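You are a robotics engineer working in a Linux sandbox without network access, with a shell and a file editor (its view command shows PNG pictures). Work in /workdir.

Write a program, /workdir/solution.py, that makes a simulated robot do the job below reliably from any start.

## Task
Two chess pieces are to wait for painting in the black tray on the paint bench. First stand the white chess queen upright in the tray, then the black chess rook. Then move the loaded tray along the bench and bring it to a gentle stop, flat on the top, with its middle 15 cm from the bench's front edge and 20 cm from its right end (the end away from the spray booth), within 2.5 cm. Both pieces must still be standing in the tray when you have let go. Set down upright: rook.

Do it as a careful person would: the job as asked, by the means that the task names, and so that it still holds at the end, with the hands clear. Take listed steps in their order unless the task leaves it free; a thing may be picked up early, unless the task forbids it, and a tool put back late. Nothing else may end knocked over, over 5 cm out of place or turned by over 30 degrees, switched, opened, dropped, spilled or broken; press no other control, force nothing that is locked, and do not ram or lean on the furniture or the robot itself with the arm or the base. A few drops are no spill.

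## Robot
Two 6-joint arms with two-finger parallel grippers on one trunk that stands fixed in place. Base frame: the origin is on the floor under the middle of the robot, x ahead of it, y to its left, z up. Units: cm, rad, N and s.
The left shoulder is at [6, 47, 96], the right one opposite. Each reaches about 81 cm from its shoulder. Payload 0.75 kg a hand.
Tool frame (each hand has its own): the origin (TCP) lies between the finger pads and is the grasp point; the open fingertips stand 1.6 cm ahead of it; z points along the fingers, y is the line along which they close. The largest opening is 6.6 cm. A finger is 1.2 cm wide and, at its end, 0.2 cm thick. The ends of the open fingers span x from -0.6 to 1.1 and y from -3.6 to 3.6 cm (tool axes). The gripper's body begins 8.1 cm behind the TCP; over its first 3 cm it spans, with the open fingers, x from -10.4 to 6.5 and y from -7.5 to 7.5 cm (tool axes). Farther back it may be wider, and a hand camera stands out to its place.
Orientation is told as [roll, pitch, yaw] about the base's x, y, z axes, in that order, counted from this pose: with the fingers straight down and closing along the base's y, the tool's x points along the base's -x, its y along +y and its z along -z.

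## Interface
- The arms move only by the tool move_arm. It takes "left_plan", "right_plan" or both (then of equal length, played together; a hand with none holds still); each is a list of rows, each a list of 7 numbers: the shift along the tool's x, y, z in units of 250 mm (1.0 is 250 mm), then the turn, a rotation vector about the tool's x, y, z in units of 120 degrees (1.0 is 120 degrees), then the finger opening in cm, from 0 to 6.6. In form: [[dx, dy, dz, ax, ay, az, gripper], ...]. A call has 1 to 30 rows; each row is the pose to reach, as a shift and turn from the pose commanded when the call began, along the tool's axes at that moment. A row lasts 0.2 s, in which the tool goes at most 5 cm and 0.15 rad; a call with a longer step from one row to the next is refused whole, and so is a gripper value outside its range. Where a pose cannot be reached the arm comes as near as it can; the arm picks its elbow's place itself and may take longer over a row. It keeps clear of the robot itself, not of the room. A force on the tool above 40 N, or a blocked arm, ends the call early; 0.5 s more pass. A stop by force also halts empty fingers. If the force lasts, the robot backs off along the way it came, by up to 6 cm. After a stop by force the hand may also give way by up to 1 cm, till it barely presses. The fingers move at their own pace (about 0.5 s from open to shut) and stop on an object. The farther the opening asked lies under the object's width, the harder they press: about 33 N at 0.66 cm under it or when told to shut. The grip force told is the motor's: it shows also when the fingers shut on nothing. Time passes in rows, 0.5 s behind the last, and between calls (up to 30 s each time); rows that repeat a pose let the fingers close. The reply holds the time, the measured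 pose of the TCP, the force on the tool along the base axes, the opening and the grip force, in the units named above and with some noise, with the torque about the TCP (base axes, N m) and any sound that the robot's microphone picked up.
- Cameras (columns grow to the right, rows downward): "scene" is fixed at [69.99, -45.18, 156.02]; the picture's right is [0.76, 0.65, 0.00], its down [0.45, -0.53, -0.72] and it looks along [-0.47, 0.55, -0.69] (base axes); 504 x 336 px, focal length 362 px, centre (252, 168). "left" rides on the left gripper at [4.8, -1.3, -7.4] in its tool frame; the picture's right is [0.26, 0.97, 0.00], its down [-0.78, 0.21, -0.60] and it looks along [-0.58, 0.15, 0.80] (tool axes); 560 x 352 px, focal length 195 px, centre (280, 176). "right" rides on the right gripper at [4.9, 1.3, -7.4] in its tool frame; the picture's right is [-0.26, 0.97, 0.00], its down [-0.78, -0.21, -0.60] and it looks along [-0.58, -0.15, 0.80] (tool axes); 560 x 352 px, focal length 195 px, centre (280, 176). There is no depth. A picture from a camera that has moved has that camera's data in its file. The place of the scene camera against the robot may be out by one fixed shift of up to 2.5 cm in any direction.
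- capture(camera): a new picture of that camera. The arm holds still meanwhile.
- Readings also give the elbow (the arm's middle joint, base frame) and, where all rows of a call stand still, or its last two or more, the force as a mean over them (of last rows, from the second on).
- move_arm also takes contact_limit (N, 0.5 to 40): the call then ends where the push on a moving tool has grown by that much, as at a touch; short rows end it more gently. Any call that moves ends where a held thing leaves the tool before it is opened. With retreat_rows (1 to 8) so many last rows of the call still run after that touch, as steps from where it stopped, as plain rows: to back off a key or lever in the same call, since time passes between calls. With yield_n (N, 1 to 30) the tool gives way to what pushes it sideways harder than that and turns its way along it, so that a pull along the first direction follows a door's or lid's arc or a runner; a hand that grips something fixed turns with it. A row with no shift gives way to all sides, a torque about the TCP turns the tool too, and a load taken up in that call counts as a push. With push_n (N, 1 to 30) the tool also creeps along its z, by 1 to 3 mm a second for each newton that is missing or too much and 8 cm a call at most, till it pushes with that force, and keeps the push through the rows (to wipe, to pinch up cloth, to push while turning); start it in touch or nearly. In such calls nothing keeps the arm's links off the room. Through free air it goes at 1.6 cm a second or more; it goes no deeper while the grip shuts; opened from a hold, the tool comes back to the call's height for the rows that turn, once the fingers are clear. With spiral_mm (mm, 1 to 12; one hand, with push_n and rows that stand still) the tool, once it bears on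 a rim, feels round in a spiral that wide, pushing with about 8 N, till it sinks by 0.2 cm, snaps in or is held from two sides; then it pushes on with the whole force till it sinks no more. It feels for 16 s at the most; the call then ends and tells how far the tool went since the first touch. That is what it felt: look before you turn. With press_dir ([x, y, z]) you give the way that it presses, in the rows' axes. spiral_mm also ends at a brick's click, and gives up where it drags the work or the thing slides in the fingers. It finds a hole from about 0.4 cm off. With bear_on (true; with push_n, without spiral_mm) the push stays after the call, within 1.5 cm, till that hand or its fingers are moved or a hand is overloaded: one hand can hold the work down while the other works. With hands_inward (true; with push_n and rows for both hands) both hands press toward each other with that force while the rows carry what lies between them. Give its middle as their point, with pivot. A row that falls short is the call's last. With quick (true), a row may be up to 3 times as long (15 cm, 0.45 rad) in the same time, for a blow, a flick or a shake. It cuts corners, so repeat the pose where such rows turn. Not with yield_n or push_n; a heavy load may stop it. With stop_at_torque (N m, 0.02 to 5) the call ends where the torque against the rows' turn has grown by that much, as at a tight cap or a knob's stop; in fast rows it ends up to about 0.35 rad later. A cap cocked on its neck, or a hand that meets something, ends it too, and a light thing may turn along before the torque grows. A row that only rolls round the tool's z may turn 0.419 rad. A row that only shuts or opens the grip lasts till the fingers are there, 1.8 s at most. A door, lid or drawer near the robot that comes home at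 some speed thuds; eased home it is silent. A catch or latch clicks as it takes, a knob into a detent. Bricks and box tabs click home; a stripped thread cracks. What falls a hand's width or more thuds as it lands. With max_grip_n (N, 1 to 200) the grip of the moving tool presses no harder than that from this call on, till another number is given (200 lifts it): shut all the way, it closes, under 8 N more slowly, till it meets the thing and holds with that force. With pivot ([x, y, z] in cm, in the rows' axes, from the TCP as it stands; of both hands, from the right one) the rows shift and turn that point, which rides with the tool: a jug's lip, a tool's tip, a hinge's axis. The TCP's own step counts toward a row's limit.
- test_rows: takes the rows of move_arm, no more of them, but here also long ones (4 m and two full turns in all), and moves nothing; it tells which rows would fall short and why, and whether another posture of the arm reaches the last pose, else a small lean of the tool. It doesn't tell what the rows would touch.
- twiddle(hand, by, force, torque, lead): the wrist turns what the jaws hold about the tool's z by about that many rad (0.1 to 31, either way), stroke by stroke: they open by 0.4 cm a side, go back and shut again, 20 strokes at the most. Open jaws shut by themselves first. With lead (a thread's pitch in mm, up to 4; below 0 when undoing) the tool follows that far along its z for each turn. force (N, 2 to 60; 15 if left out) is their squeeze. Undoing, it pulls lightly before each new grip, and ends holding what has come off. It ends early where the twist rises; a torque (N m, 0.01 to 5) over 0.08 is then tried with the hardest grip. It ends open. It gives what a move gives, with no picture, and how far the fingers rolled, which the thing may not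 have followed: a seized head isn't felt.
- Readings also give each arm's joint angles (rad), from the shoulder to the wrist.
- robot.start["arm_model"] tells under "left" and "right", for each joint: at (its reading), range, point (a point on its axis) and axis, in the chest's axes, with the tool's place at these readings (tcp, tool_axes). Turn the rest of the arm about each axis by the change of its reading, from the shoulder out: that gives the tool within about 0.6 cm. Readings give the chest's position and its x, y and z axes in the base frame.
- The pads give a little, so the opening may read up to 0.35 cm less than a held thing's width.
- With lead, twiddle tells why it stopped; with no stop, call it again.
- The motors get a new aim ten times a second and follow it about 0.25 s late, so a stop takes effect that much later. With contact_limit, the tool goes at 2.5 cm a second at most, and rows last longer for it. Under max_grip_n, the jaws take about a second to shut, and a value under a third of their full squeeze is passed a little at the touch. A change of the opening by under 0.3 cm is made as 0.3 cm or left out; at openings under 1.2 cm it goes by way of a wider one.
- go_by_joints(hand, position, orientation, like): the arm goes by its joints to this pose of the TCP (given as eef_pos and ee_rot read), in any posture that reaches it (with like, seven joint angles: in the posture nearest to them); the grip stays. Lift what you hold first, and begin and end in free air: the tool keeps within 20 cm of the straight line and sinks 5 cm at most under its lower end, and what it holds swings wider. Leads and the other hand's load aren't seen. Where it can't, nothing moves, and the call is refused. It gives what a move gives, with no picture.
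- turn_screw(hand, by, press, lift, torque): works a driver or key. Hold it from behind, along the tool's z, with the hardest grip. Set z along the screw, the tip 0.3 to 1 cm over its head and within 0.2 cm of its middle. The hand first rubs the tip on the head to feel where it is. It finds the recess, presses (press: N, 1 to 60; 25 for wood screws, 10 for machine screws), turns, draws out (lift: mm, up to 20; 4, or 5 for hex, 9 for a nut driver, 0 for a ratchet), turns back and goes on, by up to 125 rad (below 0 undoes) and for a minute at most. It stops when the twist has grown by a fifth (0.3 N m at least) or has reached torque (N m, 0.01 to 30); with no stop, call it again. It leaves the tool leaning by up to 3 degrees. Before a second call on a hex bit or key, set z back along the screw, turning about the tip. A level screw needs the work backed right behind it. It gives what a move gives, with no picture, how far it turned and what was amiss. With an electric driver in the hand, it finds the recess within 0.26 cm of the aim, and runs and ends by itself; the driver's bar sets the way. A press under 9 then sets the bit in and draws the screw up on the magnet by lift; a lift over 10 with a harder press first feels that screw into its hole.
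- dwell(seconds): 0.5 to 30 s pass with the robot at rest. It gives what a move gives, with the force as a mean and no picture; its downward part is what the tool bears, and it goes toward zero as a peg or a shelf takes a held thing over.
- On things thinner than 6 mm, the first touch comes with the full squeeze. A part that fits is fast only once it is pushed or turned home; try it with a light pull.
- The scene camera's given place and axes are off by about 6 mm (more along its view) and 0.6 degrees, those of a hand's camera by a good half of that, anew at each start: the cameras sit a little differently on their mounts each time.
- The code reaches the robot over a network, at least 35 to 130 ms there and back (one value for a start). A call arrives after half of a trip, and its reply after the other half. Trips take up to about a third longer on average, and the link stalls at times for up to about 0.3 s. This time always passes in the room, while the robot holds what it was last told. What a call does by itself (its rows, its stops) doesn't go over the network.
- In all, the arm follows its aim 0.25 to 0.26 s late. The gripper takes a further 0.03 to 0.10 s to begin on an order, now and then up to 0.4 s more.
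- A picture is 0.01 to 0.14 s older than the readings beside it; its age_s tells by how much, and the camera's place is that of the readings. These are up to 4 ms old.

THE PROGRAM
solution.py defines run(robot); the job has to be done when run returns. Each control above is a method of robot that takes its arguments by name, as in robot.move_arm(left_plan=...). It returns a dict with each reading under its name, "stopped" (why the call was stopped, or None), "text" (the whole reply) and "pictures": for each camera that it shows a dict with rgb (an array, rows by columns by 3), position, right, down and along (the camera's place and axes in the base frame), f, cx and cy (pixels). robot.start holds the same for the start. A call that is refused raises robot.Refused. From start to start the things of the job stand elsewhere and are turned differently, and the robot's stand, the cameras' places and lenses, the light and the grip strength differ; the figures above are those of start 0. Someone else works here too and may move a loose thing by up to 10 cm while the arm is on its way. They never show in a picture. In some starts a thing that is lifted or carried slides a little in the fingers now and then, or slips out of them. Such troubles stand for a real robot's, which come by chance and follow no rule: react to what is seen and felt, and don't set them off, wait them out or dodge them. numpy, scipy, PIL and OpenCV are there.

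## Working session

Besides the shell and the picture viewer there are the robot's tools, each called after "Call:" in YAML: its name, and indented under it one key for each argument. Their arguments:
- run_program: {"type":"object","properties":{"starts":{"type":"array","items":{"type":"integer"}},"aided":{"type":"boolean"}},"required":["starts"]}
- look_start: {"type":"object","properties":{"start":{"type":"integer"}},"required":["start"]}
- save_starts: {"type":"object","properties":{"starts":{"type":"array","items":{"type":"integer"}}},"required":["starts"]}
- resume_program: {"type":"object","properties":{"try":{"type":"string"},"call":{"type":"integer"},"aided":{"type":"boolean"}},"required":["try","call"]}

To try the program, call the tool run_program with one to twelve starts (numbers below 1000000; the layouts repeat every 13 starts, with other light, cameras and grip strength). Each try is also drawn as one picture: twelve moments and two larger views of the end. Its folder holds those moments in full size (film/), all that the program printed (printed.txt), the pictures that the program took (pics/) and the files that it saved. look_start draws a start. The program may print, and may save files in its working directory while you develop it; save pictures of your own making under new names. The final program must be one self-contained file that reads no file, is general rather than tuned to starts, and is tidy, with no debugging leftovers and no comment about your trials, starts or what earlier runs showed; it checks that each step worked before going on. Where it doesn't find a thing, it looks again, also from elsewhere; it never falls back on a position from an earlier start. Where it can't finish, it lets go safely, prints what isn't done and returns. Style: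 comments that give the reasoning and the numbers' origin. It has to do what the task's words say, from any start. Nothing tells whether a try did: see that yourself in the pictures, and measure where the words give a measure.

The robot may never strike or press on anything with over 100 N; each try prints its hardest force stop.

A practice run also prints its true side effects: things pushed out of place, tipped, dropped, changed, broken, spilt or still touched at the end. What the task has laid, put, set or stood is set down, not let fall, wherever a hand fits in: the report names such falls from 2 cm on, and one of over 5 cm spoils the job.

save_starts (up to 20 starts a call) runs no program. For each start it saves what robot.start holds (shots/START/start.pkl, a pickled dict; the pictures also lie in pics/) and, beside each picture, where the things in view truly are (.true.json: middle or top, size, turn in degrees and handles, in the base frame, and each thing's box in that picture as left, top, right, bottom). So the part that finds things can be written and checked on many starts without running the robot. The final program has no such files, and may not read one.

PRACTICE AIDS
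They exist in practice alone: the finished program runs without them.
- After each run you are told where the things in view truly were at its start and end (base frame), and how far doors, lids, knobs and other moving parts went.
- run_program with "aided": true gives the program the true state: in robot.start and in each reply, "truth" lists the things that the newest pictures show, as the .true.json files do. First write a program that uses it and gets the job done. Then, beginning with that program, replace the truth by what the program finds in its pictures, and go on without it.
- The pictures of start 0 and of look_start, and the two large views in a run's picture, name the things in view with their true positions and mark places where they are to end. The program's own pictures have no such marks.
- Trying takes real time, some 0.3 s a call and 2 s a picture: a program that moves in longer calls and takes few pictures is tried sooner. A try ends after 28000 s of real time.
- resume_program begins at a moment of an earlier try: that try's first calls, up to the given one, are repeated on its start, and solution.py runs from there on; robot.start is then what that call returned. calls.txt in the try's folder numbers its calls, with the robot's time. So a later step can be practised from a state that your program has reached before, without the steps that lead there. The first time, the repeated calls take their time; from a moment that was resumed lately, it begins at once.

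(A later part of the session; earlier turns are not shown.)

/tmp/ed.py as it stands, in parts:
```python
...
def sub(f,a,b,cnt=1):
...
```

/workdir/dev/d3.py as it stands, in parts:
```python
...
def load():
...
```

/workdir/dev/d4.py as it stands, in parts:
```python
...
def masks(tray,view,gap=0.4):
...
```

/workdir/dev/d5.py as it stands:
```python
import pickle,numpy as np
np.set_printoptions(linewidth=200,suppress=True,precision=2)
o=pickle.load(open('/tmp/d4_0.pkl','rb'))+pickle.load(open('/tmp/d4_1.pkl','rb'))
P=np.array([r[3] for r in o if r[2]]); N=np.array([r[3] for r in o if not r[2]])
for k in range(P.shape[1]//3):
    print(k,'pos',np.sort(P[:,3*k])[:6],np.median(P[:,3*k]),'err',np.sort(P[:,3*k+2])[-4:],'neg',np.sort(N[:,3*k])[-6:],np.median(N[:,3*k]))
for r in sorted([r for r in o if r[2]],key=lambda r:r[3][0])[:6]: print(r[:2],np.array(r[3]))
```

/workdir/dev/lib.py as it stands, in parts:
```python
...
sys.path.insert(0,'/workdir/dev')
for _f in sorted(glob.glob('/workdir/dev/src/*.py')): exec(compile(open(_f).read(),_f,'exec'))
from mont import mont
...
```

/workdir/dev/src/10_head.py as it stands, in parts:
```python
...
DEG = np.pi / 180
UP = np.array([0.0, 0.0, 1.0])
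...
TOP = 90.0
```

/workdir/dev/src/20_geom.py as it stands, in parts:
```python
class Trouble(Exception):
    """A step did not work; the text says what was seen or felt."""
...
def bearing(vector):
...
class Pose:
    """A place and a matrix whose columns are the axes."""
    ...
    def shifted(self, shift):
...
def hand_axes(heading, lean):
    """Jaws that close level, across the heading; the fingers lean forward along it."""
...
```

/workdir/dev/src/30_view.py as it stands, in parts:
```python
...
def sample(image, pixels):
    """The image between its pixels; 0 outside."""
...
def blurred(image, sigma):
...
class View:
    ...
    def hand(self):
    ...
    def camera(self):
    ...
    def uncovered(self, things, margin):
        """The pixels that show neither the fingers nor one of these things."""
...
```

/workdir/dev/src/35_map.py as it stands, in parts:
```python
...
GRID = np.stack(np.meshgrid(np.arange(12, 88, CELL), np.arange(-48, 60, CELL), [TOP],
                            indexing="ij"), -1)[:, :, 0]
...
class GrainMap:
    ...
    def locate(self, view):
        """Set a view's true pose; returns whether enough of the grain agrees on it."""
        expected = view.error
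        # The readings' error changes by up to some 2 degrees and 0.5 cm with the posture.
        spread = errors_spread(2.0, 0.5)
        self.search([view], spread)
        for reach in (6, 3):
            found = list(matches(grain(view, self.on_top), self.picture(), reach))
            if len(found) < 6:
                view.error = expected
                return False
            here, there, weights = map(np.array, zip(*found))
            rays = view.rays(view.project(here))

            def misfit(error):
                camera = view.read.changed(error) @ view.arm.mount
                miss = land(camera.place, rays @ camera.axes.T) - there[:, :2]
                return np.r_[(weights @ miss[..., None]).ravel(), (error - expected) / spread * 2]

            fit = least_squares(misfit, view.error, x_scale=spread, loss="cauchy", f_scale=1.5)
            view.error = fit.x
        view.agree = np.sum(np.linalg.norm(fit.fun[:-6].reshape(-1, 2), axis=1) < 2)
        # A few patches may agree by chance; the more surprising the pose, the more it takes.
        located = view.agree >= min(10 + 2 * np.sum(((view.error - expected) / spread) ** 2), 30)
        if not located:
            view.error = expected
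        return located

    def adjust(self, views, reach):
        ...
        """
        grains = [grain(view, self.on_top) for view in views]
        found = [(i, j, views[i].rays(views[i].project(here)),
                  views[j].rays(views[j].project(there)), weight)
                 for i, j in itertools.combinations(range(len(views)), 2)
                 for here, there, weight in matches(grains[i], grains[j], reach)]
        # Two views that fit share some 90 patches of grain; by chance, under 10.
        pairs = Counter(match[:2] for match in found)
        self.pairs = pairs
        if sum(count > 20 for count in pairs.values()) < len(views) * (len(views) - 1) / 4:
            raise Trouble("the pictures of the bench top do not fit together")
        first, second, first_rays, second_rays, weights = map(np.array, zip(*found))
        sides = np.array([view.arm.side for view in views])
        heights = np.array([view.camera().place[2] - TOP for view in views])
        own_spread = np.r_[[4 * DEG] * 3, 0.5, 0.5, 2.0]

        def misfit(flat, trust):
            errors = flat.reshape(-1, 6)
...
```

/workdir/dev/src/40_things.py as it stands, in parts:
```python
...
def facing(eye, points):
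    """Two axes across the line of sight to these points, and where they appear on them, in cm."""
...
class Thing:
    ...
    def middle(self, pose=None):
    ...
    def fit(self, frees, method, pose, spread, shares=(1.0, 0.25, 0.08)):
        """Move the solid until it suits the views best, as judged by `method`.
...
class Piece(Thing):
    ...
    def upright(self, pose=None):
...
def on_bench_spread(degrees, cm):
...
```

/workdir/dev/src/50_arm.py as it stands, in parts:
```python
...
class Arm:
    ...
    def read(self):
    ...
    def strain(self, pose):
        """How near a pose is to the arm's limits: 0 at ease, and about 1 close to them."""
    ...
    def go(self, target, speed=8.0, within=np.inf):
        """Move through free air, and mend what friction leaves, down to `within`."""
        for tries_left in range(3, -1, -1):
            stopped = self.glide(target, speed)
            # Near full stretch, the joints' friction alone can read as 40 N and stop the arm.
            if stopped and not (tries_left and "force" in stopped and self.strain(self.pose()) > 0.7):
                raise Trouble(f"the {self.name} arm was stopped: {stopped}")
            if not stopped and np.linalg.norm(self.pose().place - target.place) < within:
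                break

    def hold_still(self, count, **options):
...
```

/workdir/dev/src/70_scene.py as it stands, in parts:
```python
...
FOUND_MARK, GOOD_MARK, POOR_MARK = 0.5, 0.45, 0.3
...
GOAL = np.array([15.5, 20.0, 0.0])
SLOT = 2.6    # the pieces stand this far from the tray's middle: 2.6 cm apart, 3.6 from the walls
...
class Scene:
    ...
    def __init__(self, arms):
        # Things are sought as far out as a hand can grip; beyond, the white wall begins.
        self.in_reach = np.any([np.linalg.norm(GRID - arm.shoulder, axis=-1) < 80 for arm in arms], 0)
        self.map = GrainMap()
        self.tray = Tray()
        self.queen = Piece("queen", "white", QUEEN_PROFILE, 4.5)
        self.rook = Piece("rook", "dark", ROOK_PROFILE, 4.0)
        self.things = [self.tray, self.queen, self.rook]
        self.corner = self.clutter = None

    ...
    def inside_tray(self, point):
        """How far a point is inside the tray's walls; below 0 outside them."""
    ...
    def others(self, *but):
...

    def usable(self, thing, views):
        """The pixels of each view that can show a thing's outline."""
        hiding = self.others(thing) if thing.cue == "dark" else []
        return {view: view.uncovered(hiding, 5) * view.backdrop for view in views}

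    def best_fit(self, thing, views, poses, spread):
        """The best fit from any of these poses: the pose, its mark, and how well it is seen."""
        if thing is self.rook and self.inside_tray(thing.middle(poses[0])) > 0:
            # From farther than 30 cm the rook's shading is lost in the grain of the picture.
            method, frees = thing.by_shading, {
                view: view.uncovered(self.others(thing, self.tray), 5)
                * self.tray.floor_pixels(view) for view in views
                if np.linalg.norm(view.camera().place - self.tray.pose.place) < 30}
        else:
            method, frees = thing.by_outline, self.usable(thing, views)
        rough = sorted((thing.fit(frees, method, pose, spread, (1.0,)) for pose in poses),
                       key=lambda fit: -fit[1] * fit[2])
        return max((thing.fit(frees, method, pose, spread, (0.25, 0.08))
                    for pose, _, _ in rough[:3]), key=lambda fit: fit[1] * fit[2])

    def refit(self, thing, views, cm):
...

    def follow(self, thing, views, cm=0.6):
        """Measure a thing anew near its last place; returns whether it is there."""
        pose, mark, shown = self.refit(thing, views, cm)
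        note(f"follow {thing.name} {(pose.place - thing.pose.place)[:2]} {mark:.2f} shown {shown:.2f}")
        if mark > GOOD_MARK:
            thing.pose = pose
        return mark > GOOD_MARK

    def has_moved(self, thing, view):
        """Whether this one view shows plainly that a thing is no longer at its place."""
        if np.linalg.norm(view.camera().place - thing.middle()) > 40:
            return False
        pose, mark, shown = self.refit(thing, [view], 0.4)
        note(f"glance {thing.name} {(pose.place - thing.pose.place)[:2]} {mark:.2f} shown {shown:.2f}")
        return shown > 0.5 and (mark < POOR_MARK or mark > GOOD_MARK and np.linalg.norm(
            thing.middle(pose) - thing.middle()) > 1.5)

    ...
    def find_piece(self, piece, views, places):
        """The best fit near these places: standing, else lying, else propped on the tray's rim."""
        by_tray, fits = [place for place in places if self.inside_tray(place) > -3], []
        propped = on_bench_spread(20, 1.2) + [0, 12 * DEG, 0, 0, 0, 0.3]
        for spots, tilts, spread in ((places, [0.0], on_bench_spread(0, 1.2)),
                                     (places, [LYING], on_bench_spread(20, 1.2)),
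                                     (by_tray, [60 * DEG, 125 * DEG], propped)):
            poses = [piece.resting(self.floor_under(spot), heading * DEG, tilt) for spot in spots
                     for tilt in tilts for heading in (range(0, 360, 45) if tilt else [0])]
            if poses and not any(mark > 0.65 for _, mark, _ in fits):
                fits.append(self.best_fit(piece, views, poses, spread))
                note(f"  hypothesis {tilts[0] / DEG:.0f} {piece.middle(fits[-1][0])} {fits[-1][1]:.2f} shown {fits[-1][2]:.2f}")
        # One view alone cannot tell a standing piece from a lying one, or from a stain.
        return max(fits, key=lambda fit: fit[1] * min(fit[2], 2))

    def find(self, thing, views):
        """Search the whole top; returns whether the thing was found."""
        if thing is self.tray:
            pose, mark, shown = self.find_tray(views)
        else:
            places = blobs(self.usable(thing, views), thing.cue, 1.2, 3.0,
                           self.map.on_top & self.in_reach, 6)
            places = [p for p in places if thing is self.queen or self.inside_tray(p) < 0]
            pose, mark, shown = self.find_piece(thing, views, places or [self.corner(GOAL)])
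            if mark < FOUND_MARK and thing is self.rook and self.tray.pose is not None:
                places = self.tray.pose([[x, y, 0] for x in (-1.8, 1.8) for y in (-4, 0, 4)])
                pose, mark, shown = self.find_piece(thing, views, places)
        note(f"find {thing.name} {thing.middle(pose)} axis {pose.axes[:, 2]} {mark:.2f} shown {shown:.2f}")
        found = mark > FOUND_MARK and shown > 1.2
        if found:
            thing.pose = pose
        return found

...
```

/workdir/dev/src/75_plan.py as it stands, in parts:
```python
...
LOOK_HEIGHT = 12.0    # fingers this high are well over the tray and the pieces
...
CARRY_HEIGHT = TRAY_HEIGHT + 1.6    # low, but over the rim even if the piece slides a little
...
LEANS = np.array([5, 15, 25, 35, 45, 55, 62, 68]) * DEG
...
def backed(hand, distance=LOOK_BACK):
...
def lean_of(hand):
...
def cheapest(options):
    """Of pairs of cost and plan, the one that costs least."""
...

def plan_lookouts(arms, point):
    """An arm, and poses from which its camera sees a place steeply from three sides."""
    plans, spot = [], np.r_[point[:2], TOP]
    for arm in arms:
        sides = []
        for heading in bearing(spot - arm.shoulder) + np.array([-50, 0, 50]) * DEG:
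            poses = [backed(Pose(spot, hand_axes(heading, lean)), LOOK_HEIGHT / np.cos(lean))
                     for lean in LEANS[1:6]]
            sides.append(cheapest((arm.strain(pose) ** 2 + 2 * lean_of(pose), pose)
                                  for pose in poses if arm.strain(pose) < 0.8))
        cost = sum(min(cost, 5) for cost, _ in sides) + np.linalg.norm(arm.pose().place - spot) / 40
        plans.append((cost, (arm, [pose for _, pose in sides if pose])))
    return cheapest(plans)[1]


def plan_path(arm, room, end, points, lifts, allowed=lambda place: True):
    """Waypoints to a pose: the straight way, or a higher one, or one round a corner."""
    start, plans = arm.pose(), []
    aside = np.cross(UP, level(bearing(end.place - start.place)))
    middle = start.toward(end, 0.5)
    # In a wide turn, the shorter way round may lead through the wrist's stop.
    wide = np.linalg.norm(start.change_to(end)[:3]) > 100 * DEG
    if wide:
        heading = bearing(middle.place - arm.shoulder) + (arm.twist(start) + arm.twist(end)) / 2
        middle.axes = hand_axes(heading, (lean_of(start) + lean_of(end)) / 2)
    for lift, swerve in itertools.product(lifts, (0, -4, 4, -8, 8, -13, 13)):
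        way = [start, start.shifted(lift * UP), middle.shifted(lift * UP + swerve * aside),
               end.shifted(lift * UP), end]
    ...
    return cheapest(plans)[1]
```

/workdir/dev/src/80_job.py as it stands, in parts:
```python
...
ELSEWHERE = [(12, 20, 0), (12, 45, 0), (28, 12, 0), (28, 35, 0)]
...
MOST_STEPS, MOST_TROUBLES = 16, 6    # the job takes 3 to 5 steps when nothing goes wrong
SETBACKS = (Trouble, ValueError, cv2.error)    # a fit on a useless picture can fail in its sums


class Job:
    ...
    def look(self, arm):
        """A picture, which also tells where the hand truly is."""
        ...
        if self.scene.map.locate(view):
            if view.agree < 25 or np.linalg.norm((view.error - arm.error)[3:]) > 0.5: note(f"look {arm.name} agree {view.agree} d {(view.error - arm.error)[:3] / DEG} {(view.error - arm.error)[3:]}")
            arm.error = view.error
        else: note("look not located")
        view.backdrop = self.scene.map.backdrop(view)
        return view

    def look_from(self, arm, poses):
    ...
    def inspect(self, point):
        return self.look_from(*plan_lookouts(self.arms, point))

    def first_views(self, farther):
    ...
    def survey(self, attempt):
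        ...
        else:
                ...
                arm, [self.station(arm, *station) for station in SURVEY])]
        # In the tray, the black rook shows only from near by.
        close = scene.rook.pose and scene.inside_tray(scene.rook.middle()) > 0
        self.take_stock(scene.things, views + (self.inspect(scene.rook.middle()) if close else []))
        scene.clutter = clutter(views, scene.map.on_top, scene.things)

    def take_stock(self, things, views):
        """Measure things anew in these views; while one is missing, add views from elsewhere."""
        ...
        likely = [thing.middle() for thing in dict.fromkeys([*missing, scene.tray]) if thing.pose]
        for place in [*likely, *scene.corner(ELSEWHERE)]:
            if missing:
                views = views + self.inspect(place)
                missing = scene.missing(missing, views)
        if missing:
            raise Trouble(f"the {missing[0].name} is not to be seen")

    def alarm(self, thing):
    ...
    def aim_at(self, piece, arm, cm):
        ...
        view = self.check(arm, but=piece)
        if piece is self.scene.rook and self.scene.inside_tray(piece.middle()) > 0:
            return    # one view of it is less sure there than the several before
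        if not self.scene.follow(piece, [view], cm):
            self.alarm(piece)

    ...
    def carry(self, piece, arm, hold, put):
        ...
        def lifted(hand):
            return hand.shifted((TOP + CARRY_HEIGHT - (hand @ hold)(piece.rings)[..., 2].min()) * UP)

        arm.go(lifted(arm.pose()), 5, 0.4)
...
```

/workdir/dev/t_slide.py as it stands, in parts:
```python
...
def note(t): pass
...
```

```bash
cd /workdir/dev; cat > d6.py <<'E'
from d4 import *
def make2(W=(0.36,0.44,0.78,-0.43)):
  def by_shading(self, view, pose, blur):
    eye, skin, cell = view.camera().place, pose(self.skin), 0.12 + blur / 2
    across, flat = facing(eye, skin)
    cells = np.rint(flat / cell).astype(int).clip(-30, 30) + 35
    nearest = np.full((71, 71), -1)
    order = np.argsort(-np.linalg.norm(skin - eye, axis=1))
    nearest[tuple(cells[order].T)] = order
    on = nearest[nearest >= 0]
    around = cv2.dilate(np.uint8(nearest >= 0), np.ones((5, 5))) > (nearest >= 0)
    probes = np.vstack([skin[on], skin.mean(0) + (np.argwhere(around) - 35) * cell @ across])
    normals, back = self.normals[on] @ pose.axes.T, np.cross(*across)
    back *= np.sign(back[2])
    squarely = (normals @ back).clip(0)
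    mirrored = 2 * squarely * normals[:, 2] - back[2]
    due0 = W[0] * normals[:, 2].clip(0) + W[1] * mirrored + W[2] * (1 - squarely) ** 2 + W[3]
    due0 = np.r_[due0, np.zeros(around.sum())]
    inn=np.r_[np.ones(len(on)),np.zeros(around.sum())]
    def judge(pixels, free):
        seen=sample(free,pixels); bg=sample(view.bg,pixels)
        one, other = (values - (values * seen).sum(1, keepdims=True)
                      / (seen.sum(1, keepdims=True) + 1e-6)
                      for values in (sample(view.cues["shade"], pixels)-bg, due0-bg*inn))
        powers = ((one ** 2 + 0.1 ** 2) * seen).sum(1) * (other ** 2 * seen).sum(1)
        shown = seen.mean(1)
        return 1.35 * (one * other * seen).sum(1) / np.sqrt(powers + 1e-6) * shown, shown
    return probes, judge
  return by_shading
def frees2(sc,vs,kind):
    F={}
    for v in vs:
        fl,op=masks(sc.tray,v,0.4); fl0=masks(sc.tray,v,0.0)[0]; wide=masks(sc.tray,v,-0.4)[0]
        fr=v.uncovered(sc.others(sc.rook,sc.tray),5)
        wall=op*(1-wide)*fr; sh=v.cues['shade']
        lev=np.median(sh[wall>0])-np.median(sh[fl*fr>0]) if wall.any() and (fl*fr).any() else 0
        LEV.append(lev)
        if kind=='D': v.bg=(lev*(1-fl)).astype('f4'); F[v]=fr*np.maximum(fl,wall)
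        if kind=='E': v.bg=blurred(lev*(1-masks(sc.tray,v,0.1)[0]),2); F[v]=fr*op
        if kind=='F': v.bg=(-0.7*(1-fl)).astype('f4'); F[v]=fr*np.maximum(fl,wall)
    return F
LEV=[]
if __name__=='__main__':
  k=int(sys.argv[1]); rng=np.random.default_rng(1); out=[]
  for n,(d,sc,vs,true) in enumerate(load()):
    if n%2!=k or sc.inside_tray(sc.queen.middle())<0 or not sc.queen.upright() or d['i']==152: continue
    if true: p=np.r_[true[0][:2]+rng.normal(size=2)*0.4,90.4]
    else:
        P=sc.tray.pose([[0,-SLOT,.4],[0,SLOT,.4]]); p=max(P,key=lambda q:np.linalg.norm(q-sc.queen.pose.place))
    row=[]
    for kind in 'DEF':
        m=partial(make2(),sc.rook)
        pose,mark,shown=sc.rook.fit(frees2(sc,vs,kind),m,Pose(p),on_bench_spread(0,0.6))
        row+=[mark,shown,np.linalg.norm(pose.place[:2]-true[0][:2]) if true else 0]
    out.append((d['run'],d['i'],bool(true),row))
  pickle.dump(out,open(f'/tmp/d4_{k}.pkl','wb')); print(np.percentile(LEV,[0,10,50,90,100]))
E
(OMP_NUM_THREADS=1 python d6.py 0 & OMP_NUM_THREADS=1 python d6.py 1; wait); python d5.py
```

```text
[-1.64 -1.26 -1.07 -0.76 -0.47]
[-1.71 -1.25 -1.05 -0.7   0.  ]
0 pos [0.6  0.63 0.64 0.66 0.68 0.68] 0.8124768335804543 err [0.15 0.15 0.17 0.22] neg [0.72 0.75 0.75 0.75 0.76 0.76] 0.5721427621153429
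1 pos [0.58 0.61 0.62 0.65 0.65 0.67] 0.8627828061867979 err [0.15 0.15 0.17 0.2 ] neg [0.65 0.65 0.66 0.67 0.7  0.77] 0.5884480055287106
2 pos [0.6  0.63 0.64 0.66 0.68 0.68] 0.7930268915520924 err [0.14 0.15 0.17 0.21] neg [0.35 0.58 0.66 0.72 0.79 0.83] -0.04002856780897485
('015_start36', 73) [0.6  2.76 0.08 0.58 2.87 0.09 0.6  2.76 0.08]
('019_start46', 119) [0.63 2.9  0.1  0.61 2.95 0.1  0.63 2.9  0.1 ]
('016_start8015', 96) [0.64 2.9  0.07 0.62 2.96 0.07 0.64 2.9  0.07]
('019_start41', 75) [0.66 2.85 0.09 0.65 2.87 0.08 0.66 2.85 0.08]
('016_start2003', 97) [0.68 2.83 0.08 0.67 2.87 0.08 0.68 2.83 0.08]
('016_start5009', 149) [0.68 2.74 0.06 0.65 2.86 0.07 0.68 2.74 0.06]
```

```bash
cd /workdir/dev; cp -r src src_v3; cat /tmp/ed.py; cat > /tmp/e1.py <<'E'
exec(open('/tmp/ed.py').read())
sub('75_plan.py','''def plan_lookouts(arms, point):
    """An arm, and poses from which its camera sees a place steeply from three sides."""
    plans, spot = [], np.r_[point[:2], TOP]
    for arm in arms:
        sides = []
        for heading in bearing(spot - arm.shoulder) + np.array([-50, 0, 50]) * DEG:
            poses = [backed(Pose(spot, hand_axes(heading, lean)), LOOK_HEIGHT / np.cos(lean))
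                     for lean in LEANS[1:6]]
            sides.append(cheapest((arm.strain(pose) ** 2 + 2 * lean_of(pose), pose)
                                  for pose in poses if arm.strain(pose) < 0.8))
        cost = sum(min(cost, 5) for cost, _ in sides) + np.linalg.norm(arm.pose().place - spot) / 40
        plans.append((cost, (arm, [pose for _, pose in sides if pose])))
    return cheapest(plans)[1]
''','''def plan_lookouts(arm, point):
    """The cost, and the arm with the poses from which it sees a place steeply from three sides."""
    sides, spot = [], np.r_[point[:2], TOP]
    for heading in bearing(spot - arm.shoulder) + np.array([-50, 0, 50]) * DEG:
        poses = [backed(Pose(spot, hand_axes(heading, lean)), LOOK_HEIGHT / np.cos(lean))
                 for lean in LEANS[1:6]]
        sides.append(cheapest((arm.strain(pose) ** 2 + 2 * lean_of(pose), pose)
                              for pose in poses if arm.strain(pose) < 0.8))
    cost = sum(min(cost, 5) for cost, _ in sides) + np.linalg.norm(arm.pose().place - spot) / 40
    return cost, (arm, [pose for _, pose in sides if pose])
''')
sub('80_job.py','''        return self.look_from(*plan_lookouts(self.arms, point))
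''','''        return self.look_from(*cheapest(plan_lookouts(arm, point) for arm in self.arms)[1])
''')
sub('80_job.py','''        for place in [*likely, *scene.corner(ELSEWHERE)]:
            if missing:
                views = views + self.inspect(place)
                missing = scene.missing(missing, views)
        if missing:
            raise Trouble(f"the {missing[0].name} is not to be seen")
''','''        for place, arm in itertools.product([*likely, *scene.corner(ELSEWHERE)], self.arms):
            if not missing:
                return
            fresh = self.look_from(*plan_lookouts(arm, place)[1])
            if fresh:
                views = views + fresh
                missing = scene.missing(missing, views)
        for thing in missing:
            # As it is nowhere else, a fainter likeness at its last place will do.
            if not (thing.pose and scene.follow(thing, views, least=POOR_MARK)):
                raise Trouble(f"the {thing.name} is not to be seen")
''')
sub('70_scene.py','''    def follow(self, thing, views, cm=0.6):''','''    def follow(self, thing, views, cm=0.6, least=GOOD_MARK):''')
sub('70_scene.py','''        if mark > GOOD_MARK:
            thing.pose = pose
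        return mark > GOOD_MARK
''','''        if mark > least:
            thing.pose = pose
        return mark > least
''')
sub('70_scene.py','''        if thing is self.rook and self.inside_tray(thing.middle(poses[0])) > 0:
''','''        if self.black_on_black(thing, poses[0]):
''')
sub('70_scene.py','''    def usable(self, thing, views):''','''    def black_on_black(self, thing, pose=None):
        """The rook in the tray: it takes several views from near by to be sure of it there."""
        return thing is self.rook and self.inside_tray(thing.middle(pose)) > 0

    def usable(self, thing, views):''')
sub('70_scene.py','''        if np.linalg.norm(view.camera().place - thing.middle()) > 40:
''','''        if self.black_on_black(thing) or np.linalg.norm(view.camera().place - thing.middle()) > 40:
''')
sub('80_job.py','''        if piece is self.scene.rook and self.scene.inside_tray(piece.middle()) > 0:
            return    # one view of it is less sure there than the several before
        if not self.scene.follow(piece, [view], cm):
''','''        if not (self.scene.black_on_black(piece) or self.scene.follow(piece, [view], cm)):
''')
sub('80_job.py','''        # In the tray, the black rook shows only from near by.
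        close = scene.rook.pose and scene.inside_tray(scene.rook.middle()) > 0
        self.take_stock(scene.things, views + (self.inspect(scene.rook.middle()) if close else []))
''','''        faint = scene.rook.pose and scene.black_on_black(scene.rook)
        self.take_stock(scene.things, views + (self.inspect(scene.rook.middle()) if faint else []))
''')
sub('80_job.py','''            if view.agree < 25 or np.linalg.norm((view.error - arm.error)[3:]) > 0.5: note(f"look {arm.name} agree {view.agree} d {(view.error - arm.error)[:3] / DEG} {(view.error - arm.error)[3:]}")
            arm.error = view.error
        else: note("look not located")
''','''            arm.error = view.error
''')
sub('35_map.py','''        view.agree = np.sum(''','''        agreeing = np.sum(''')
sub('35_map.py','''        located = view.agree >= min(10 + 2 * np.sum(((view.error - expected) / spread) ** 2), 30)
''','''        located = agreeing >= min(10 + 2 * np.sum(((view.error - expected) / spread) ** 2), 30)
        note(f"look {view.arm.name} agree {agreeing} {located} d {(view.error - expected)[:3] / DEG} {(view.error - expected)[3:]}")
''')
sub('35_map.py','''        self.pairs = pairs
''','')
E
python /tmp/e1.py; grep -n "look\b" src/80_job.py | head
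```

```text
import re
def sub(f,a,b,cnt=1):
    p='/workdir/dev/src/'+f; s=open(p).read()
    assert s.count(a)>=1,(f,a)
    assert cnt==0 or s.count(a)==cnt,(f,a,s.count(a))
    open(p,'w').write(s.replace(a,b))
6:# the right hand mirrors them. They overlap, and the last two look out over the bench's edges.
9:# Further places to look at for a missing thing, from the top's front right corner.
36:    def look(self, arm):
50:            views.append(self.look(arm))
117:        """A look in which no thing may have moved; someone else works here too."""
118:        view = self.look(arm)
152:            self.look(arm)
303:        """Step by step, each checked by a look; after any trouble, look at everything anew."""
```

```bash
cd /workdir/dev; cat > mk.py <<'E'
"""mk.py final|dev [fault]: build ../solution.py"""
import glob,re,sys,ast,collections
parts=[open(f).read().strip('\n') for f in sorted(glob.glob('/workdir/dev/src/*.py'))]
text='\n\n\n'.join(parts)+'\n'
text=re.sub(r'\n{4,}','\n\n\n',text)
final=re.sub(r'(?m)^ *note\(.*\n','',text)
tree=ast.parse(final)
for n,l in enumerate(final.split('\n'),1):
    if len(l)>100 or l!=l.rstrip(): print('long',n,len(l),l.strip()[:70])
used=collections.Counter([n.id for n in ast.walk(tree) if isinstance(n,ast.Name) and isinstance(n.ctx,ast.Load)]+[n.attr for n in ast.walk(tree) if isinstance(n,ast.Attribute) and isinstance(n.ctx,ast.Load)])
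for n in ast.walk(tree):
    name=n.name if isinstance(n,(ast.FunctionDef,ast.ClassDef)) else n.id if isinstance(n,ast.Name) and isinstance(n.ctx,ast.Store) else n.attr if isinstance(n,ast.Attribute) and isinstance(n.ctx,ast.Store) else None
    if name and not used[name] and not name.startswith('_') and name!='run': print('unused',name,n.lineno)
for f in ast.walk(tree):
    if isinstance(f,ast.FunctionDef):
        loads={n.id for n in ast.walk(f) if isinstance(n,ast.Name) and isinstance(n.ctx,ast.Load)}
        for n in ast.walk(f):
            nm=n.id if isinstance(n,ast.Name) and isinstance(n.ctx,ast.Store) else n.arg if isinstance(n,ast.arg) else None
            if nm and nm not in loads and nm not in('_','self'): print('unused local',f.name,nm,n.lineno)
if sys.argv[1]=='final': out=final
else: out=text+open('/workdir/dev/rec.py').read()+(open('/workdir/dev/fault.py').read() if 'fault' in sys.argv else '')
open('/workdir/solution.py','w').write(out); print(len(out.split('\n')),'lines')
E
python mk.py final; cat fault.py
```

```text
long 884 102 if stopped and not (tries_left and "force" in stopped and self.strain(
long 974 102 self.in_reach = np.any([np.linalg.norm(GRID - arm.shoulder, axis=-1) <
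long 1435 101 return hand.shifted((TOP + CARRY_HEIGHT - (hand @ hold)(piece.rings)[.
unused local plan_path place 1239
unused local follow shown 1071
1589 lines


# ---- dev only: drop a carried piece, to exercise the recovery
import random as _random
_drop=dict(left=_random.choice([1,2]),done=False)
_get=_Rec.__getattr__
def _faulty(s,n):
    g=_get(s,n)
    if n!='move_arm': return g
    def h(**k):
        a='left' if 'left_plan' in k else 'right'; rows=k[a+'_plan']
        last=[r for _,_,r in s.log if 'left_width' in r][-1]
        if not _drop['done'] and rows[0][6]==0 and 1.1<last[a+'_width']<2.4 and np.linalg.norm(rows[-1][:3])*25>8:
            _drop['left']-=1
            if _drop['left']==0:
                _drop['done']=True
                j=max(5,int(len(rows)*_random.choice([_random.uniform(.1,.7),1.0]))); rows=[list(r) for r in rows[:j]]
                ang=_random.choice([0,25,40,-30])*DEG
                for q in range(6):
                    r=list(rows[j-1]); r[3:6]=turn_vector(turn(np.array(r[3:6])*120*DEG)@turn([0,-ang*(q+1)/6,0]))/(120*DEG); r=[float(x) for x in r]; rows.append(r)
                rows=rows[:30]
                note(f'FAULT drop after {j} rows, tilt {ang/DEG:.0f}')
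                g(**{a+'_plan':rows})
                g(**{a+'_plan':[[0.]*6+[3.6]]*3})
                r=dict(g(**{a+'_plan':[[0.]*6+[0.]]*3})); r['stopped']='the held thing left the tool'
                return r
        return g(**k)
    return h
_Rec.__getattr__=_faulty
```

```bash
cd /workdir/dev; cat > /tmp/e2.py <<'E'
exec(open('/tmp/ed.py').read())
sub('50_arm.py','''            if stopped and not (tries_left and "force" in stopped and self.strain(self.pose()) > 0.7):
                raise Trouble(f"the {self.name} arm was stopped: {stopped}")
            if not stopped and np.linalg.norm(self.pose().place - target.place) < within:
                break
''','''            if not stopped:
                if np.linalg.norm(self.pose().place - target.place) < within:
                    break
            # Near full stretch, the joints' friction alone can read as 40 N and stop the arm.
            elif not (tries_left and "force" in stopped and self.strain(self.pose()) > 0.7):
                raise Trouble(f"the {self.name} arm was stopped: {stopped}")
''')
sub('50_arm.py','''            # Near full stretch, the joints' friction alone can read as 40 N and stop the arm.
            if not stopped:''','''            if not stopped:''')
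sub('70_scene.py','''        self.in_reach = np.any([np.linalg.norm(GRID - arm.shoulder, axis=-1) < 80 for arm in arms], 0)
''','''        self.in_reach = np.min([np.linalg.norm(GRID - arm.shoulder, axis=-1)
                                for arm in arms], 0) < 80
''')
sub('80_job.py','''            return hand.shifted((TOP + CARRY_HEIGHT - (hand @ hold)(piece.rings)[..., 2].min()) * UP)
''','''            lowest = (hand @ hold)(piece.rings)[..., 2].min()
            return hand.shifted((TOP + CARRY_HEIGHT - lowest) * UP)
''')
sub('75_plan.py','allowed=lambda place: True','allowed=lambda _: True')
sub('70_scene.py','''        pose, mark, shown = self.refit(thing, views, cm)
        note(f"follow {thing.name} {(pose.place - thing.pose.place)[:2]} {mark:.2f} shown {shown:.2f}")''','''        pose, mark, _ = self.refit(thing, views, cm)
        note(f"follow {thing.name} {(pose.place - thing.pose.place)[:2]} {mark:.2f} shown {_:.2f}")''')
sub('70_scene.py','places or [self.corner(GOAL)])','places)')
sub('70_scene.py','''        return max(fits, key=lambda fit: fit[1] * min(fit[2], 2))
''','''        return max(fits, key=lambda fit: fit[1] * min(fit[2], 2), default=(None, 0.0, 0.0))
''')
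sub('80_job.py','''SETBACKS = (Trouble, ValueError, cv2.error)    # a fit on a useless picture can fail in its sums
''','''# A fit on a useless picture can also fail in its sums; that too calls for a new look.
SETBACKS = (Trouble, ValueError, IndexError, cv2.error)
''')
E
python /tmp/e2.py; python mk.py dev; sed -n '/def go(/,/def hold_still/p' src/50_arm.py
```

```text
1632 lines
    def go(self, target, speed=8.0, within=np.inf):
        """Move through free air, and mend what friction leaves, down to `within`."""
        for tries_left in range(3, -1, -1):
            stopped = self.glide(target, speed)
            if not stopped:
                if np.linalg.norm(self.pose().place - target.place) < within:
                    break
            # Near full stretch, the joints' friction alone can read as 40 N and stop the arm.
            elif not (tries_left and "force" in stopped and self.strain(self.pose()) > 0.7):
                raise Trouble(f"the {self.name} arm was stopped: {stopped}")

    def hold_still(self, count, **options):
```

Call:
run_program:
  starts: [47,100,101,102,103,104,105,106,107,108,109,110]
  aided: true

```text
start 47: the program ran to its end; ended at 201 s after 90 calls; force stops 0; side effects: none; picture: runs/020_start47/film.png
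truly, at the start (base frame, cm): printed queen middle [37.2, -3.0, 92.9], turned 117.0 degrees; vat top [55.4, 13.9, 90.4], turned 90.0 degrees; printed rook middle [35.9, 1.8, 92.3], turned 132.0 degrees; resin vat middle [55.4, 13.9, 91.5], turned 90.0 degrees; paint bench front top top [48.5, 12.5, 90.0], turned -90.0 degrees; printed mount middle [48.7, -19.5, 91.0], turned 90.0 degrees; paint bench second drawer middle [55.0, 7.3, 76.8], slid to 0.0 (shut 0.0, open 36.0)
truly, at the end (base frame, cm): printed queen middle [50.6, -7.9, 93.3], turned 148.0 degrees; vat top [49.9, -5.1, 90.4], turned 90.0 degrees; printed rook middle [50.2, -2.4, 92.7], turned 147.0 degrees; resin vat middle [49.9, -5.1, 91.5], turned 90.0 degrees; paint bench front top top [48.5, 12.5, 90.0], turned -90.0 degrees; printed mount middle [48.7, -19.5, 91.0], turned 90.0 degrees
truly, parts that move: paint bench second drawer slides from 0 (shut) to 360 (open) mm: 0 at the start, 0 to 0 on the way, 0 at the end; spray cleaner trigger turns from 0 (shut) to 20 (open) degrees: -0 at the start, -0 to -0 on the way, -0 at the end
Done.

start 100: the program ran to its end; ended at 266 s after 120 calls; force stops 0; side effects: none; picture: runs/020_start100/film.png
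truly, at the start (base frame, cm): printed queen middle [42.6, -2.3, 92.9], turned -33.0 degrees; vat top [35.2, 17.2, 90.4], turned 90.0 degrees; printed rook middle [36.5, -6.7, 92.3], turned -69.0 degrees; resin vat middle [35.2, 17.2, 91.5], turned 90.0 degrees; paint bench front top top [38.5, 12.5, 90.0], turned -90.0 degrees; printed mount middle [48.3, -19.5, 91.0], turned 90.0 degrees; sponge middle [57.0, -10.0, 91.6]; paint bench second drawer middle [45.0, 7.3, 76.8], slid to 0.0 (shut 0.0, open 36.0)
truly, at the end (base frame, cm): printed queen middle [38.6, -7.6, 93.3], turned -25.0 degrees; vat top [39.1, -5.1, 90.4], turned 88.0 degrees; printed rook middle [39.5, -2.1, 92.7], turned -72.0 degrees; resin vat middle [39.1, -5.1, 91.5], turned 88.0 degrees; paint bench front top top [38.5, 12.5, 90.0], turned -90.0 degrees; printed mount middle [48.3, -19.5, 91.0], turned 90.0 degrees
truly, parts that move: paint bench second drawer slides from 0 (shut) to 360 (open) mm: 0 at the start, 0 to 0 on the way, 0 at the end; spray cleaner trigger turns from 0 (shut) to 20 (open) degrees: -0 at the start, -0 to -0 on the way, -0 at the end
Setback: the rook is not where it was.
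Done.

start 101: the program ran to its end; ended at 260 s after 118 calls; force stops 0; side effects: none; picture: runs/020_start101/film.png
truly, at the start (base frame, cm): printed queen middle [45.2, -3.1, 92.9], turned 69.0 degrees; vat top [50.8, 16.5, 90.4], turned 90.0 degrees; printed rook middle [52.6, 3.6, 92.3], turned -6.0 degrees; resin vat middle [50.8, 16.5, 91.5], turned 90.0 degrees; paint bench front top top [38.5, 12.5, 90.0], turned -90.0 degrees; printed mount middle [52.0, -19.5, 91.0], turned 90.0 degrees; sponge middle [57.0, -10.0, 91.6]; paint bench second drawer middle [45.0, 7.3, 76.8], slid to 0.0 (shut 0.0, open 36.0)
truly, at the end (base frame, cm): printed queen middle [41.2, -7.5, 93.3], turned 73.0 degrees; vat top [40.1, -5.0, 90.4], turned 90.0 degrees; printed rook middle [41.0, -2.3, 92.7], turned -5.0 degrees; resin vat middle [40.1, -5.0, 91.5], turned 90.0 degrees; paint bench front top top [38.5, 12.5, 90.0], turned -90.0 degrees; printed mount middle [52.0, -19.5, 91.0], turned 90.0 degrees
truly, parts that move: paint bench second drawer slides from 0 (shut) to 360 (open) mm: 0 at the start, 0 to 0 on the way, 0 at the end; spray cleaner trigger turns from 0 (shut) to 20 (open) degrees: -0 at the start, -0 to -0 on the way, -0 at the end
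Setback: the rook is not where it was.
Done.

start 102: the program ran to its end; ended at 301 s after 134 calls; force stops 0; side effects: none; picture: runs/020_start102/film.png
truly, at the start (base frame, cm): printed queen middle [40.1, -2.9, 92.9], turned -21.0 degrees; vat top [57.1, 13.7, 90.4], turned 90.0 degrees; printed rook middle [45.7, -5.7, 92.3], turned 76.0 degrees; resin vat middle [57.1, 13.7, 91.5], turned 90.0 degrees; paint bench front top top [43.5, 12.5, 90.0], turned -90.0 degrees; printed mount middle [56.1, -19.5, 91.0], turned 90.0 degrees; sponge middle [62.0, -10.0, 91.6]; paint bench second drawer middle [50.0, 7.3, 76.8], slid to 0.0 (shut 0.0, open 36.0)
truly, at the end (base frame, cm): printed queen middle [46.3, -7.8, 93.3], turned 15.0 degrees; vat top [44.7, -5.1, 90.4], turned 93.0 degrees; printed rook middle [45.6, -1.9, 92.7], turned 81.0 degrees; resin vat middle [44.7, -5.1, 91.5], turned 93.0 degrees; paint bench front top top [43.5, 12.5, 90.0], turned -90.0 degrees; printed mount middle [56.1, -19.5, 91.0], turned 90.0 degrees; spray booth power switch middle [59.9, 57.0, 120.9], turned to -11.0 degrees (shut -11.0, open 11.0)
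truly, parts that move: paint bench second drawer slides from 0 (shut) to 360 (open) mm: 0 at the start, 0 to 0 on the way, 0 at the end; spray booth power switch turns from -11 (shut) to 11 (open) degrees: -11 at the start, -11 to -11 on the way, -11 at the end; spray cleaner trigger turns from 0 (shut) to 20 (open) degrees: -0 at the start, -0 to -0 on the way, -0 at the end
Setback: the rook is not where it was.
Done.

start 103: the program ran to its end; ended at 258 s after 116 calls; force stops 0; side effects: none; picture: runs/020_start103/film.png
truly, at the start (base frame, cm): printed queen middle [57.7, 13.5, 92.9], turned 116.0 degrees; vat top [41.2, 20.6, 90.4], turned 90.0 degrees; printed rook middle [46.5, -15.7, 92.3], turned 3.0 degrees; resin vat middle [41.2, 20.6, 91.5], turned 90.0 degrees; paint bench front top top [43.5, 17.5, 90.0], turned -90.0 degrees; spray booth power switch middle [59.9, 62.0, 120.9], turned to -11.0 degrees (shut -11.0, open 11.0); printed mount middle [56.1, -14.5, 91.0], turned 90.0 degrees; sponge middle [62.0, -5.0, 91.6]; spray booth middle [64.0, 78.0, 105.2], turned -90.0 degrees; paint bench first drawer middle [50.0, 72.8, 76.8], slid to 0.0 (shut 0.0, open 36.0); paint bench second drawer middle [50.0, 12.3, 76.8], slid to 0.0 (shut 0.0, open 36.0)
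truly, at the end (base frame, cm): printed queen middle [44.5, -3.1, 93.3], turned 97.0 degrees; vat top [44.8, -0.3, 90.4], turned 89.0 degrees; printed rook middle [44.6, 2.3, 92.7], turned 14.0 degrees; resin vat middle [44.8, -0.3, 91.5], turned 89.0 degrees; paint bench front top top [43.5, 17.5, 90.0], turned -90.0 degrees; printed mount middle [56.1, -14.5, 91.0], turned 90.0 degrees
truly, parts that move: spray booth power switch turns from -11 (shut) to 11 (open) degrees: -11 at the start, -11 to -11 on the way, -11 at the end; paint bench first drawer slides from 0 (shut) to 360 (open) mm: 0 at the start, 0 to 0 on the way, 0 at the end; paint bench second drawer slides from 0 (shut) to 360 (open) mm: 0 at the start, 0 to 0 on the way, 0 at the end; spray cleaner trigger turns from 0 (shut) to 20 (open) degrees: -0 at the start, -0 to -0 on the way, -0 at the end
Done.

start 104: the program ran to its end; ended at 205 s after 93 calls; force stops 0; side effects: none; picture: runs/020_start104/film.png
truly, at the start (base frame, cm): printed queen middle [25.6, 10.1, 92.9], turned -157.0 degrees; vat top [45.9, 12.9, 90.4], turned 90.0 degrees; printed rook middle [42.1, -10.7, 92.3], turned 168.0 degrees; resin vat middle [45.9, 12.9, 91.5], turned 90.0 degrees; paint bench front top top [38.5, 12.5, 90.0], turned -90.0 degrees; printed mount middle [40.5, -19.5, 91.0], turned 90.0 degrees; sponge middle [57.0, -10.0, 91.6]; paint bench second drawer middle [45.0, 7.3, 76.8], slid to 0.0 (shut 0.0, open 36.0)
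truly, at the end (base frame, cm): printed queen middle [40.3, -7.7, 93.3], turned -145.0 degrees; vat top [39.9, -5.0, 90.4], turned 91.0 degrees; printed rook middle [40.2, -2.5, 92.7], turned -176.0 degrees; resin vat middle [39.9, -5.0, 91.5], turned 91.0 degrees; paint bench front top top [38.5, 12.5, 90.0], turned -90.0 degrees; printed mount middle [40.5, -19.5, 91.0], turned 90.0 degrees
truly, parts that move: paint bench second drawer slides from 0 (shut) to 360 (open) mm: 0 at the start, 0 to 0 on the way, 0 at the end; spray cleaner trigger turns from 0 (shut) to 20 (open) degrees: -0 at the start, -0 to -0 on the way, -0 at the end
Done.

start 105: the program ran to its end; ended at 272 s after 120 calls; force stops 0; side effects: none; picture: runs/020_start105/film.png
truly, at the start (base frame, cm): printed queen middle [53.9, 1.7, 92.9], turned 86.0 degrees; vat top [48.9, 18.6, 90.4], turned 90.0 degrees; printed rook middle [49.7, -12.8, 92.3], turned 139.0 degrees; resin vat middle [48.9, 18.6, 91.5], turned 90.0 degrees; paint bench front top top [43.5, 12.5, 90.0], turned -90.0 degrees; printed mount middle [55.0, -19.5, 91.0], turned 90.0 degrees; sponge middle [62.0, -10.0, 91.6]; paint bench second drawer middle [50.0, 7.3, 76.8], slid to 0.0 (shut 0.0, open 36.0)
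truly, at the end (base frame, cm): printed queen middle [44.7, -7.6, 93.3], turned 96.0 degrees; vat top [44.5, -4.9, 90.4], turned 88.0 degrees; printed rook middle [44.7, -1.7, 92.7], turned 152.0 degrees; resin vat middle [44.5, -4.9, 91.5], turned 88.0 degrees; paint bench front top top [43.5, 12.5, 90.0], turned -90.0 degrees; printed mount middle [55.0, -19.5, 91.0], turned 90.0 degrees
truly, parts that move: paint bench second drawer slides from 0 (shut) to 360 (open) mm: 0 at the start, 0 to 0 on the way, 0 at the end; spray cleaner trigger turns from 0 (shut) to 20 (open) degrees: -0 at the start, -0 to -0 on the way, -0 at the end; paint bench first drawer slides from 0 (shut) to 360 (open) mm: 0 at the start, 0 to 0 on the way, 0 at the end
Done.

start 106: the program ran to its end; ended at 223 s after 96 calls; force stops 0; side effects: none; picture: runs/020_start106/film.png
truly, at the start (base frame, cm): printed queen middle [33.5, -6.6, 92.9], turned -172.0 degrees; vat top [34.5, 23.3, 90.4], turned 90.0 degrees; printed rook middle [36.8, -13.1, 92.3], turned -138.0 degrees; resin vat middle [34.5, 23.3, 91.5], turned 90.0 degrees; paint bench front top top [38.5, 7.5, 90.0], turned -90.0 degrees; printed mount middle [48.3, -24.5, 91.0], turned 90.0 degrees; sponge middle [57.0, -15.0, 91.6]; paint bench second drawer middle [45.0, 2.3, 76.8], slid to 0.0 (shut 0.0, open 36.0)
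truly, at the end (base frame, cm): printed queen middle [38.6, -12.1, 93.3], turned -163.0 degrees; vat top [38.9, -9.8, 90.4], turned 87.0 degrees; printed rook middle [40.3, -9.4, 92.7], turned -151.0 degrees; resin vat middle [38.9, -9.8, 91.5], turned 87.0 degrees; paint bench front top top [38.5, 7.5, 90.0], turned -90.0 degrees; printed mount middle [48.3, -24.5, 91.0], turned 90.0 degrees; sponge middle [57.0, -15.0, 91.6]
truly, parts that move: paint bench second drawer slides from 0 (shut) to 360 (open) mm: 0 at the start, 0 to 0 on the way, 0 at the end; spray cleaner trigger turns from 0 (shut) to 20 (open) degrees: -0 at the start, -0 to -0 on the way, -0 at the end; paint bench first drawer slides from 0 (shut) to 360 (open) mm: 0 at the start, 0 to 0 on the way, 0 at the end
Done.

start 107: the program ran to its end; ended at 204 s after 93 calls; force stops 0; side effects: none; picture: runs/020_start107/film.png
truly, at the start (base frame, cm): printed queen middle [41.1, -1.9, 92.9], turned -42.0 degrees; vat top [48.2, 10.3, 90.4], turned 90.0 degrees; printed rook middle [41.6, -8.3, 92.3], turned -168.0 degrees; resin vat middle [48.2, 10.3, 91.5], turned 90.0 degrees; paint bench front top top [43.5, 12.5, 90.0], turned -90.0 degrees; printed mount middle [55.0, -19.5, 91.0], turned 90.0 degrees; sponge middle [62.0, -10.0, 91.6]; paint bench second drawer middle [50.0, 7.3, 76.8], slid to 0.0 (shut 0.0, open 36.0)
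truly, at the end (base frame, cm): printed queen middle [44.8, -7.0, 93.3], turned -28.0 degrees; vat top [44.7, -4.6, 90.4], turned 88.0 degrees; printed rook middle [44.9, -1.9, 92.7], turned -168.0 degrees; resin vat middle [44.7, -4.6, 91.5], turned 88.0 degrees; paint bench front top top [43.5, 12.5, 90.0], turned -90.0 degrees; printed mount middle [55.0, -19.5, 91.0], turned 90.0 degrees
truly, parts that move: paint bench second drawer slides from 0 (shut) to 360 (open) mm: 0 at the start, 0 to 0 on the way, 0 at the end; spray cleaner trigger turns from 0 (shut) to 20 (open) degrees: -0 at the start, -0 to -0 on the way, -0 at the end
Done.

start 108: the program ran to its end; ended at 362 s after 165 calls; force stops 0; side effects: none; picture: runs/020_start108/film.png
truly, at the start (base frame, cm): printed queen middle [50.4, -11.2, 92.9], turned 128.0 degrees; vat top [49.6, 12.4, 90.4], turned 90.0 degrees; printed rook middle [63.0, -6.3, 92.3], turned 163.0 degrees; resin vat middle [49.6, 12.4, 91.5], turned 90.0 degrees; paint bench front top top [48.5, 7.5, 90.0], turned -90.0 degrees; printed mount middle [60.2, -24.5, 91.0], turned 90.0 degrees; sponge middle [67.0, -15.0, 91.6]
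truly, at the end (base frame, cm): printed queen middle [49.3, -11.7, 93.3], turned 138.0 degrees; vat top [49.5, -9.3, 90.4], turned 88.0 degrees; printed rook middle [49.9, -6.6, 92.7], turned 165.0 degrees; resin vat middle [49.5, -9.3, 91.5], turned 88.0 degrees; paint bench front top top [48.5, 7.5, 90.0], turned -90.0 degrees; printed mount middle [60.2, -24.5, 91.0], turned 90.0 degrees
truly, parts that move: paint bench second drawer slides from 0 (shut) to 360 (open) mm: 0 at the start, 0 to 0 on the way, 0 at the end; spray cleaner trigger turns from 0 (shut) to 20 (open) degrees: -0 at the start, -0 to -0 on the way, -0 at the end
Setback: the rook is not where it was.
Done.

start 109: the program ran to its end; ended at 202 s after 92 calls; force stops 0; side effects: none; picture: runs/020_start109/film.png
truly, at the start (base frame, cm): printed queen middle [48.4, 9.4, 92.9], turned -46.0 degrees; vat top [38.4, 18.6, 90.4], turned 90.0 degrees; printed rook middle [41.8, 1.8, 92.3], turned 151.0 degrees; resin vat middle [38.4, 18.6, 91.5], turned 90.0 degrees; paint bench front top top [38.5, 17.5, 90.0], turned -90.0 degrees; printed mount middle [52.4, -14.5, 91.0], turned 90.0 degrees; sponge middle [57.0, -5.0, 91.6]; paint bench second drawer middle [45.0, 12.3, 76.8], slid to 0.0 (shut 0.0, open 36.0)
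truly, at the end (base frame, cm): printed queen middle [39.1, -2.1, 93.3], turned -54.0 degrees; vat top [39.3, 0.3, 90.4], turned 87.0 degrees; printed rook middle [39.4, 3.2, 92.7], turned 133.0 degrees; resin vat middle [39.3, 0.3, 91.5], turned 87.0 degrees; paint bench front top top [38.5, 17.5, 90.0], turned -90.0 degrees; printed mount middle [52.4, -14.5, 91.0], turned 90.0 degrees
truly, parts that move: paint bench second drawer slides from 0 (shut) to 360 (open) mm: 0 at the start, 0 to 0 on the way, 0 at the end; spray cleaner trigger turns from 0 (shut) to 20 (open) degrees: -0 at the start, -0 to -0 on the way, -0 at the end
Done.

start 110: the program ran to its end; ended at 213 s after 91 calls; force stops 0; side effects: none; picture: runs/020_start110/film.png
truly, at the start (base frame, cm): printed queen middle [46.5, 1.0, 92.9], turned -115.0 degrees; vat top [35.9, 32.6, 90.4], turned 90.0 degrees; printed rook middle [41.6, 0.7, 92.3], turned 82.0 degrees; resin vat middle [35.9, 32.6, 91.5], turned 90.0 degrees; paint bench front top top [38.5, 17.5, 90.0], turned -90.0 degrees; paint bench second drawer middle [45.0, 12.3, 76.8], slid to 0.0 (shut 0.0, open 36.0); spray cleaner trigger middle [72.0, 46.1, 108.0], turned to -0.0 degrees (shut 0.0, open 20.0); sponge middle [57.0, -5.0, 91.6]; spray cleaner middle [72.0, 43.0, 101.2], turned -90.0 degrees
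truly, at the end (base frame, cm): printed queen middle [39.4, -2.2, 93.3], turned -133.0 degrees; vat top [39.2, 0.4, 90.4], turned 87.0 degrees; printed rook middle [39.5, 3.2, 92.7], turned 97.0 degrees; resin vat middle [39.2, 0.4, 91.5], turned 87.0 degrees; paint bench front top top [38.5, 17.5, 90.0], turned -90.0 degrees; printed mount middle [50.5, -14.5, 91.0], turned 90.0 degrees
truly, parts that move: paint bench second drawer slides from 0 (shut) to 360 (open) mm: 0 at the start, 0 to 0 on the way, 0 at the end; spray cleaner trigger turns from 0 (shut) to 20 (open) degrees: -0 at the start, -0 to -0 on the way, -0 at the end
Done.
```

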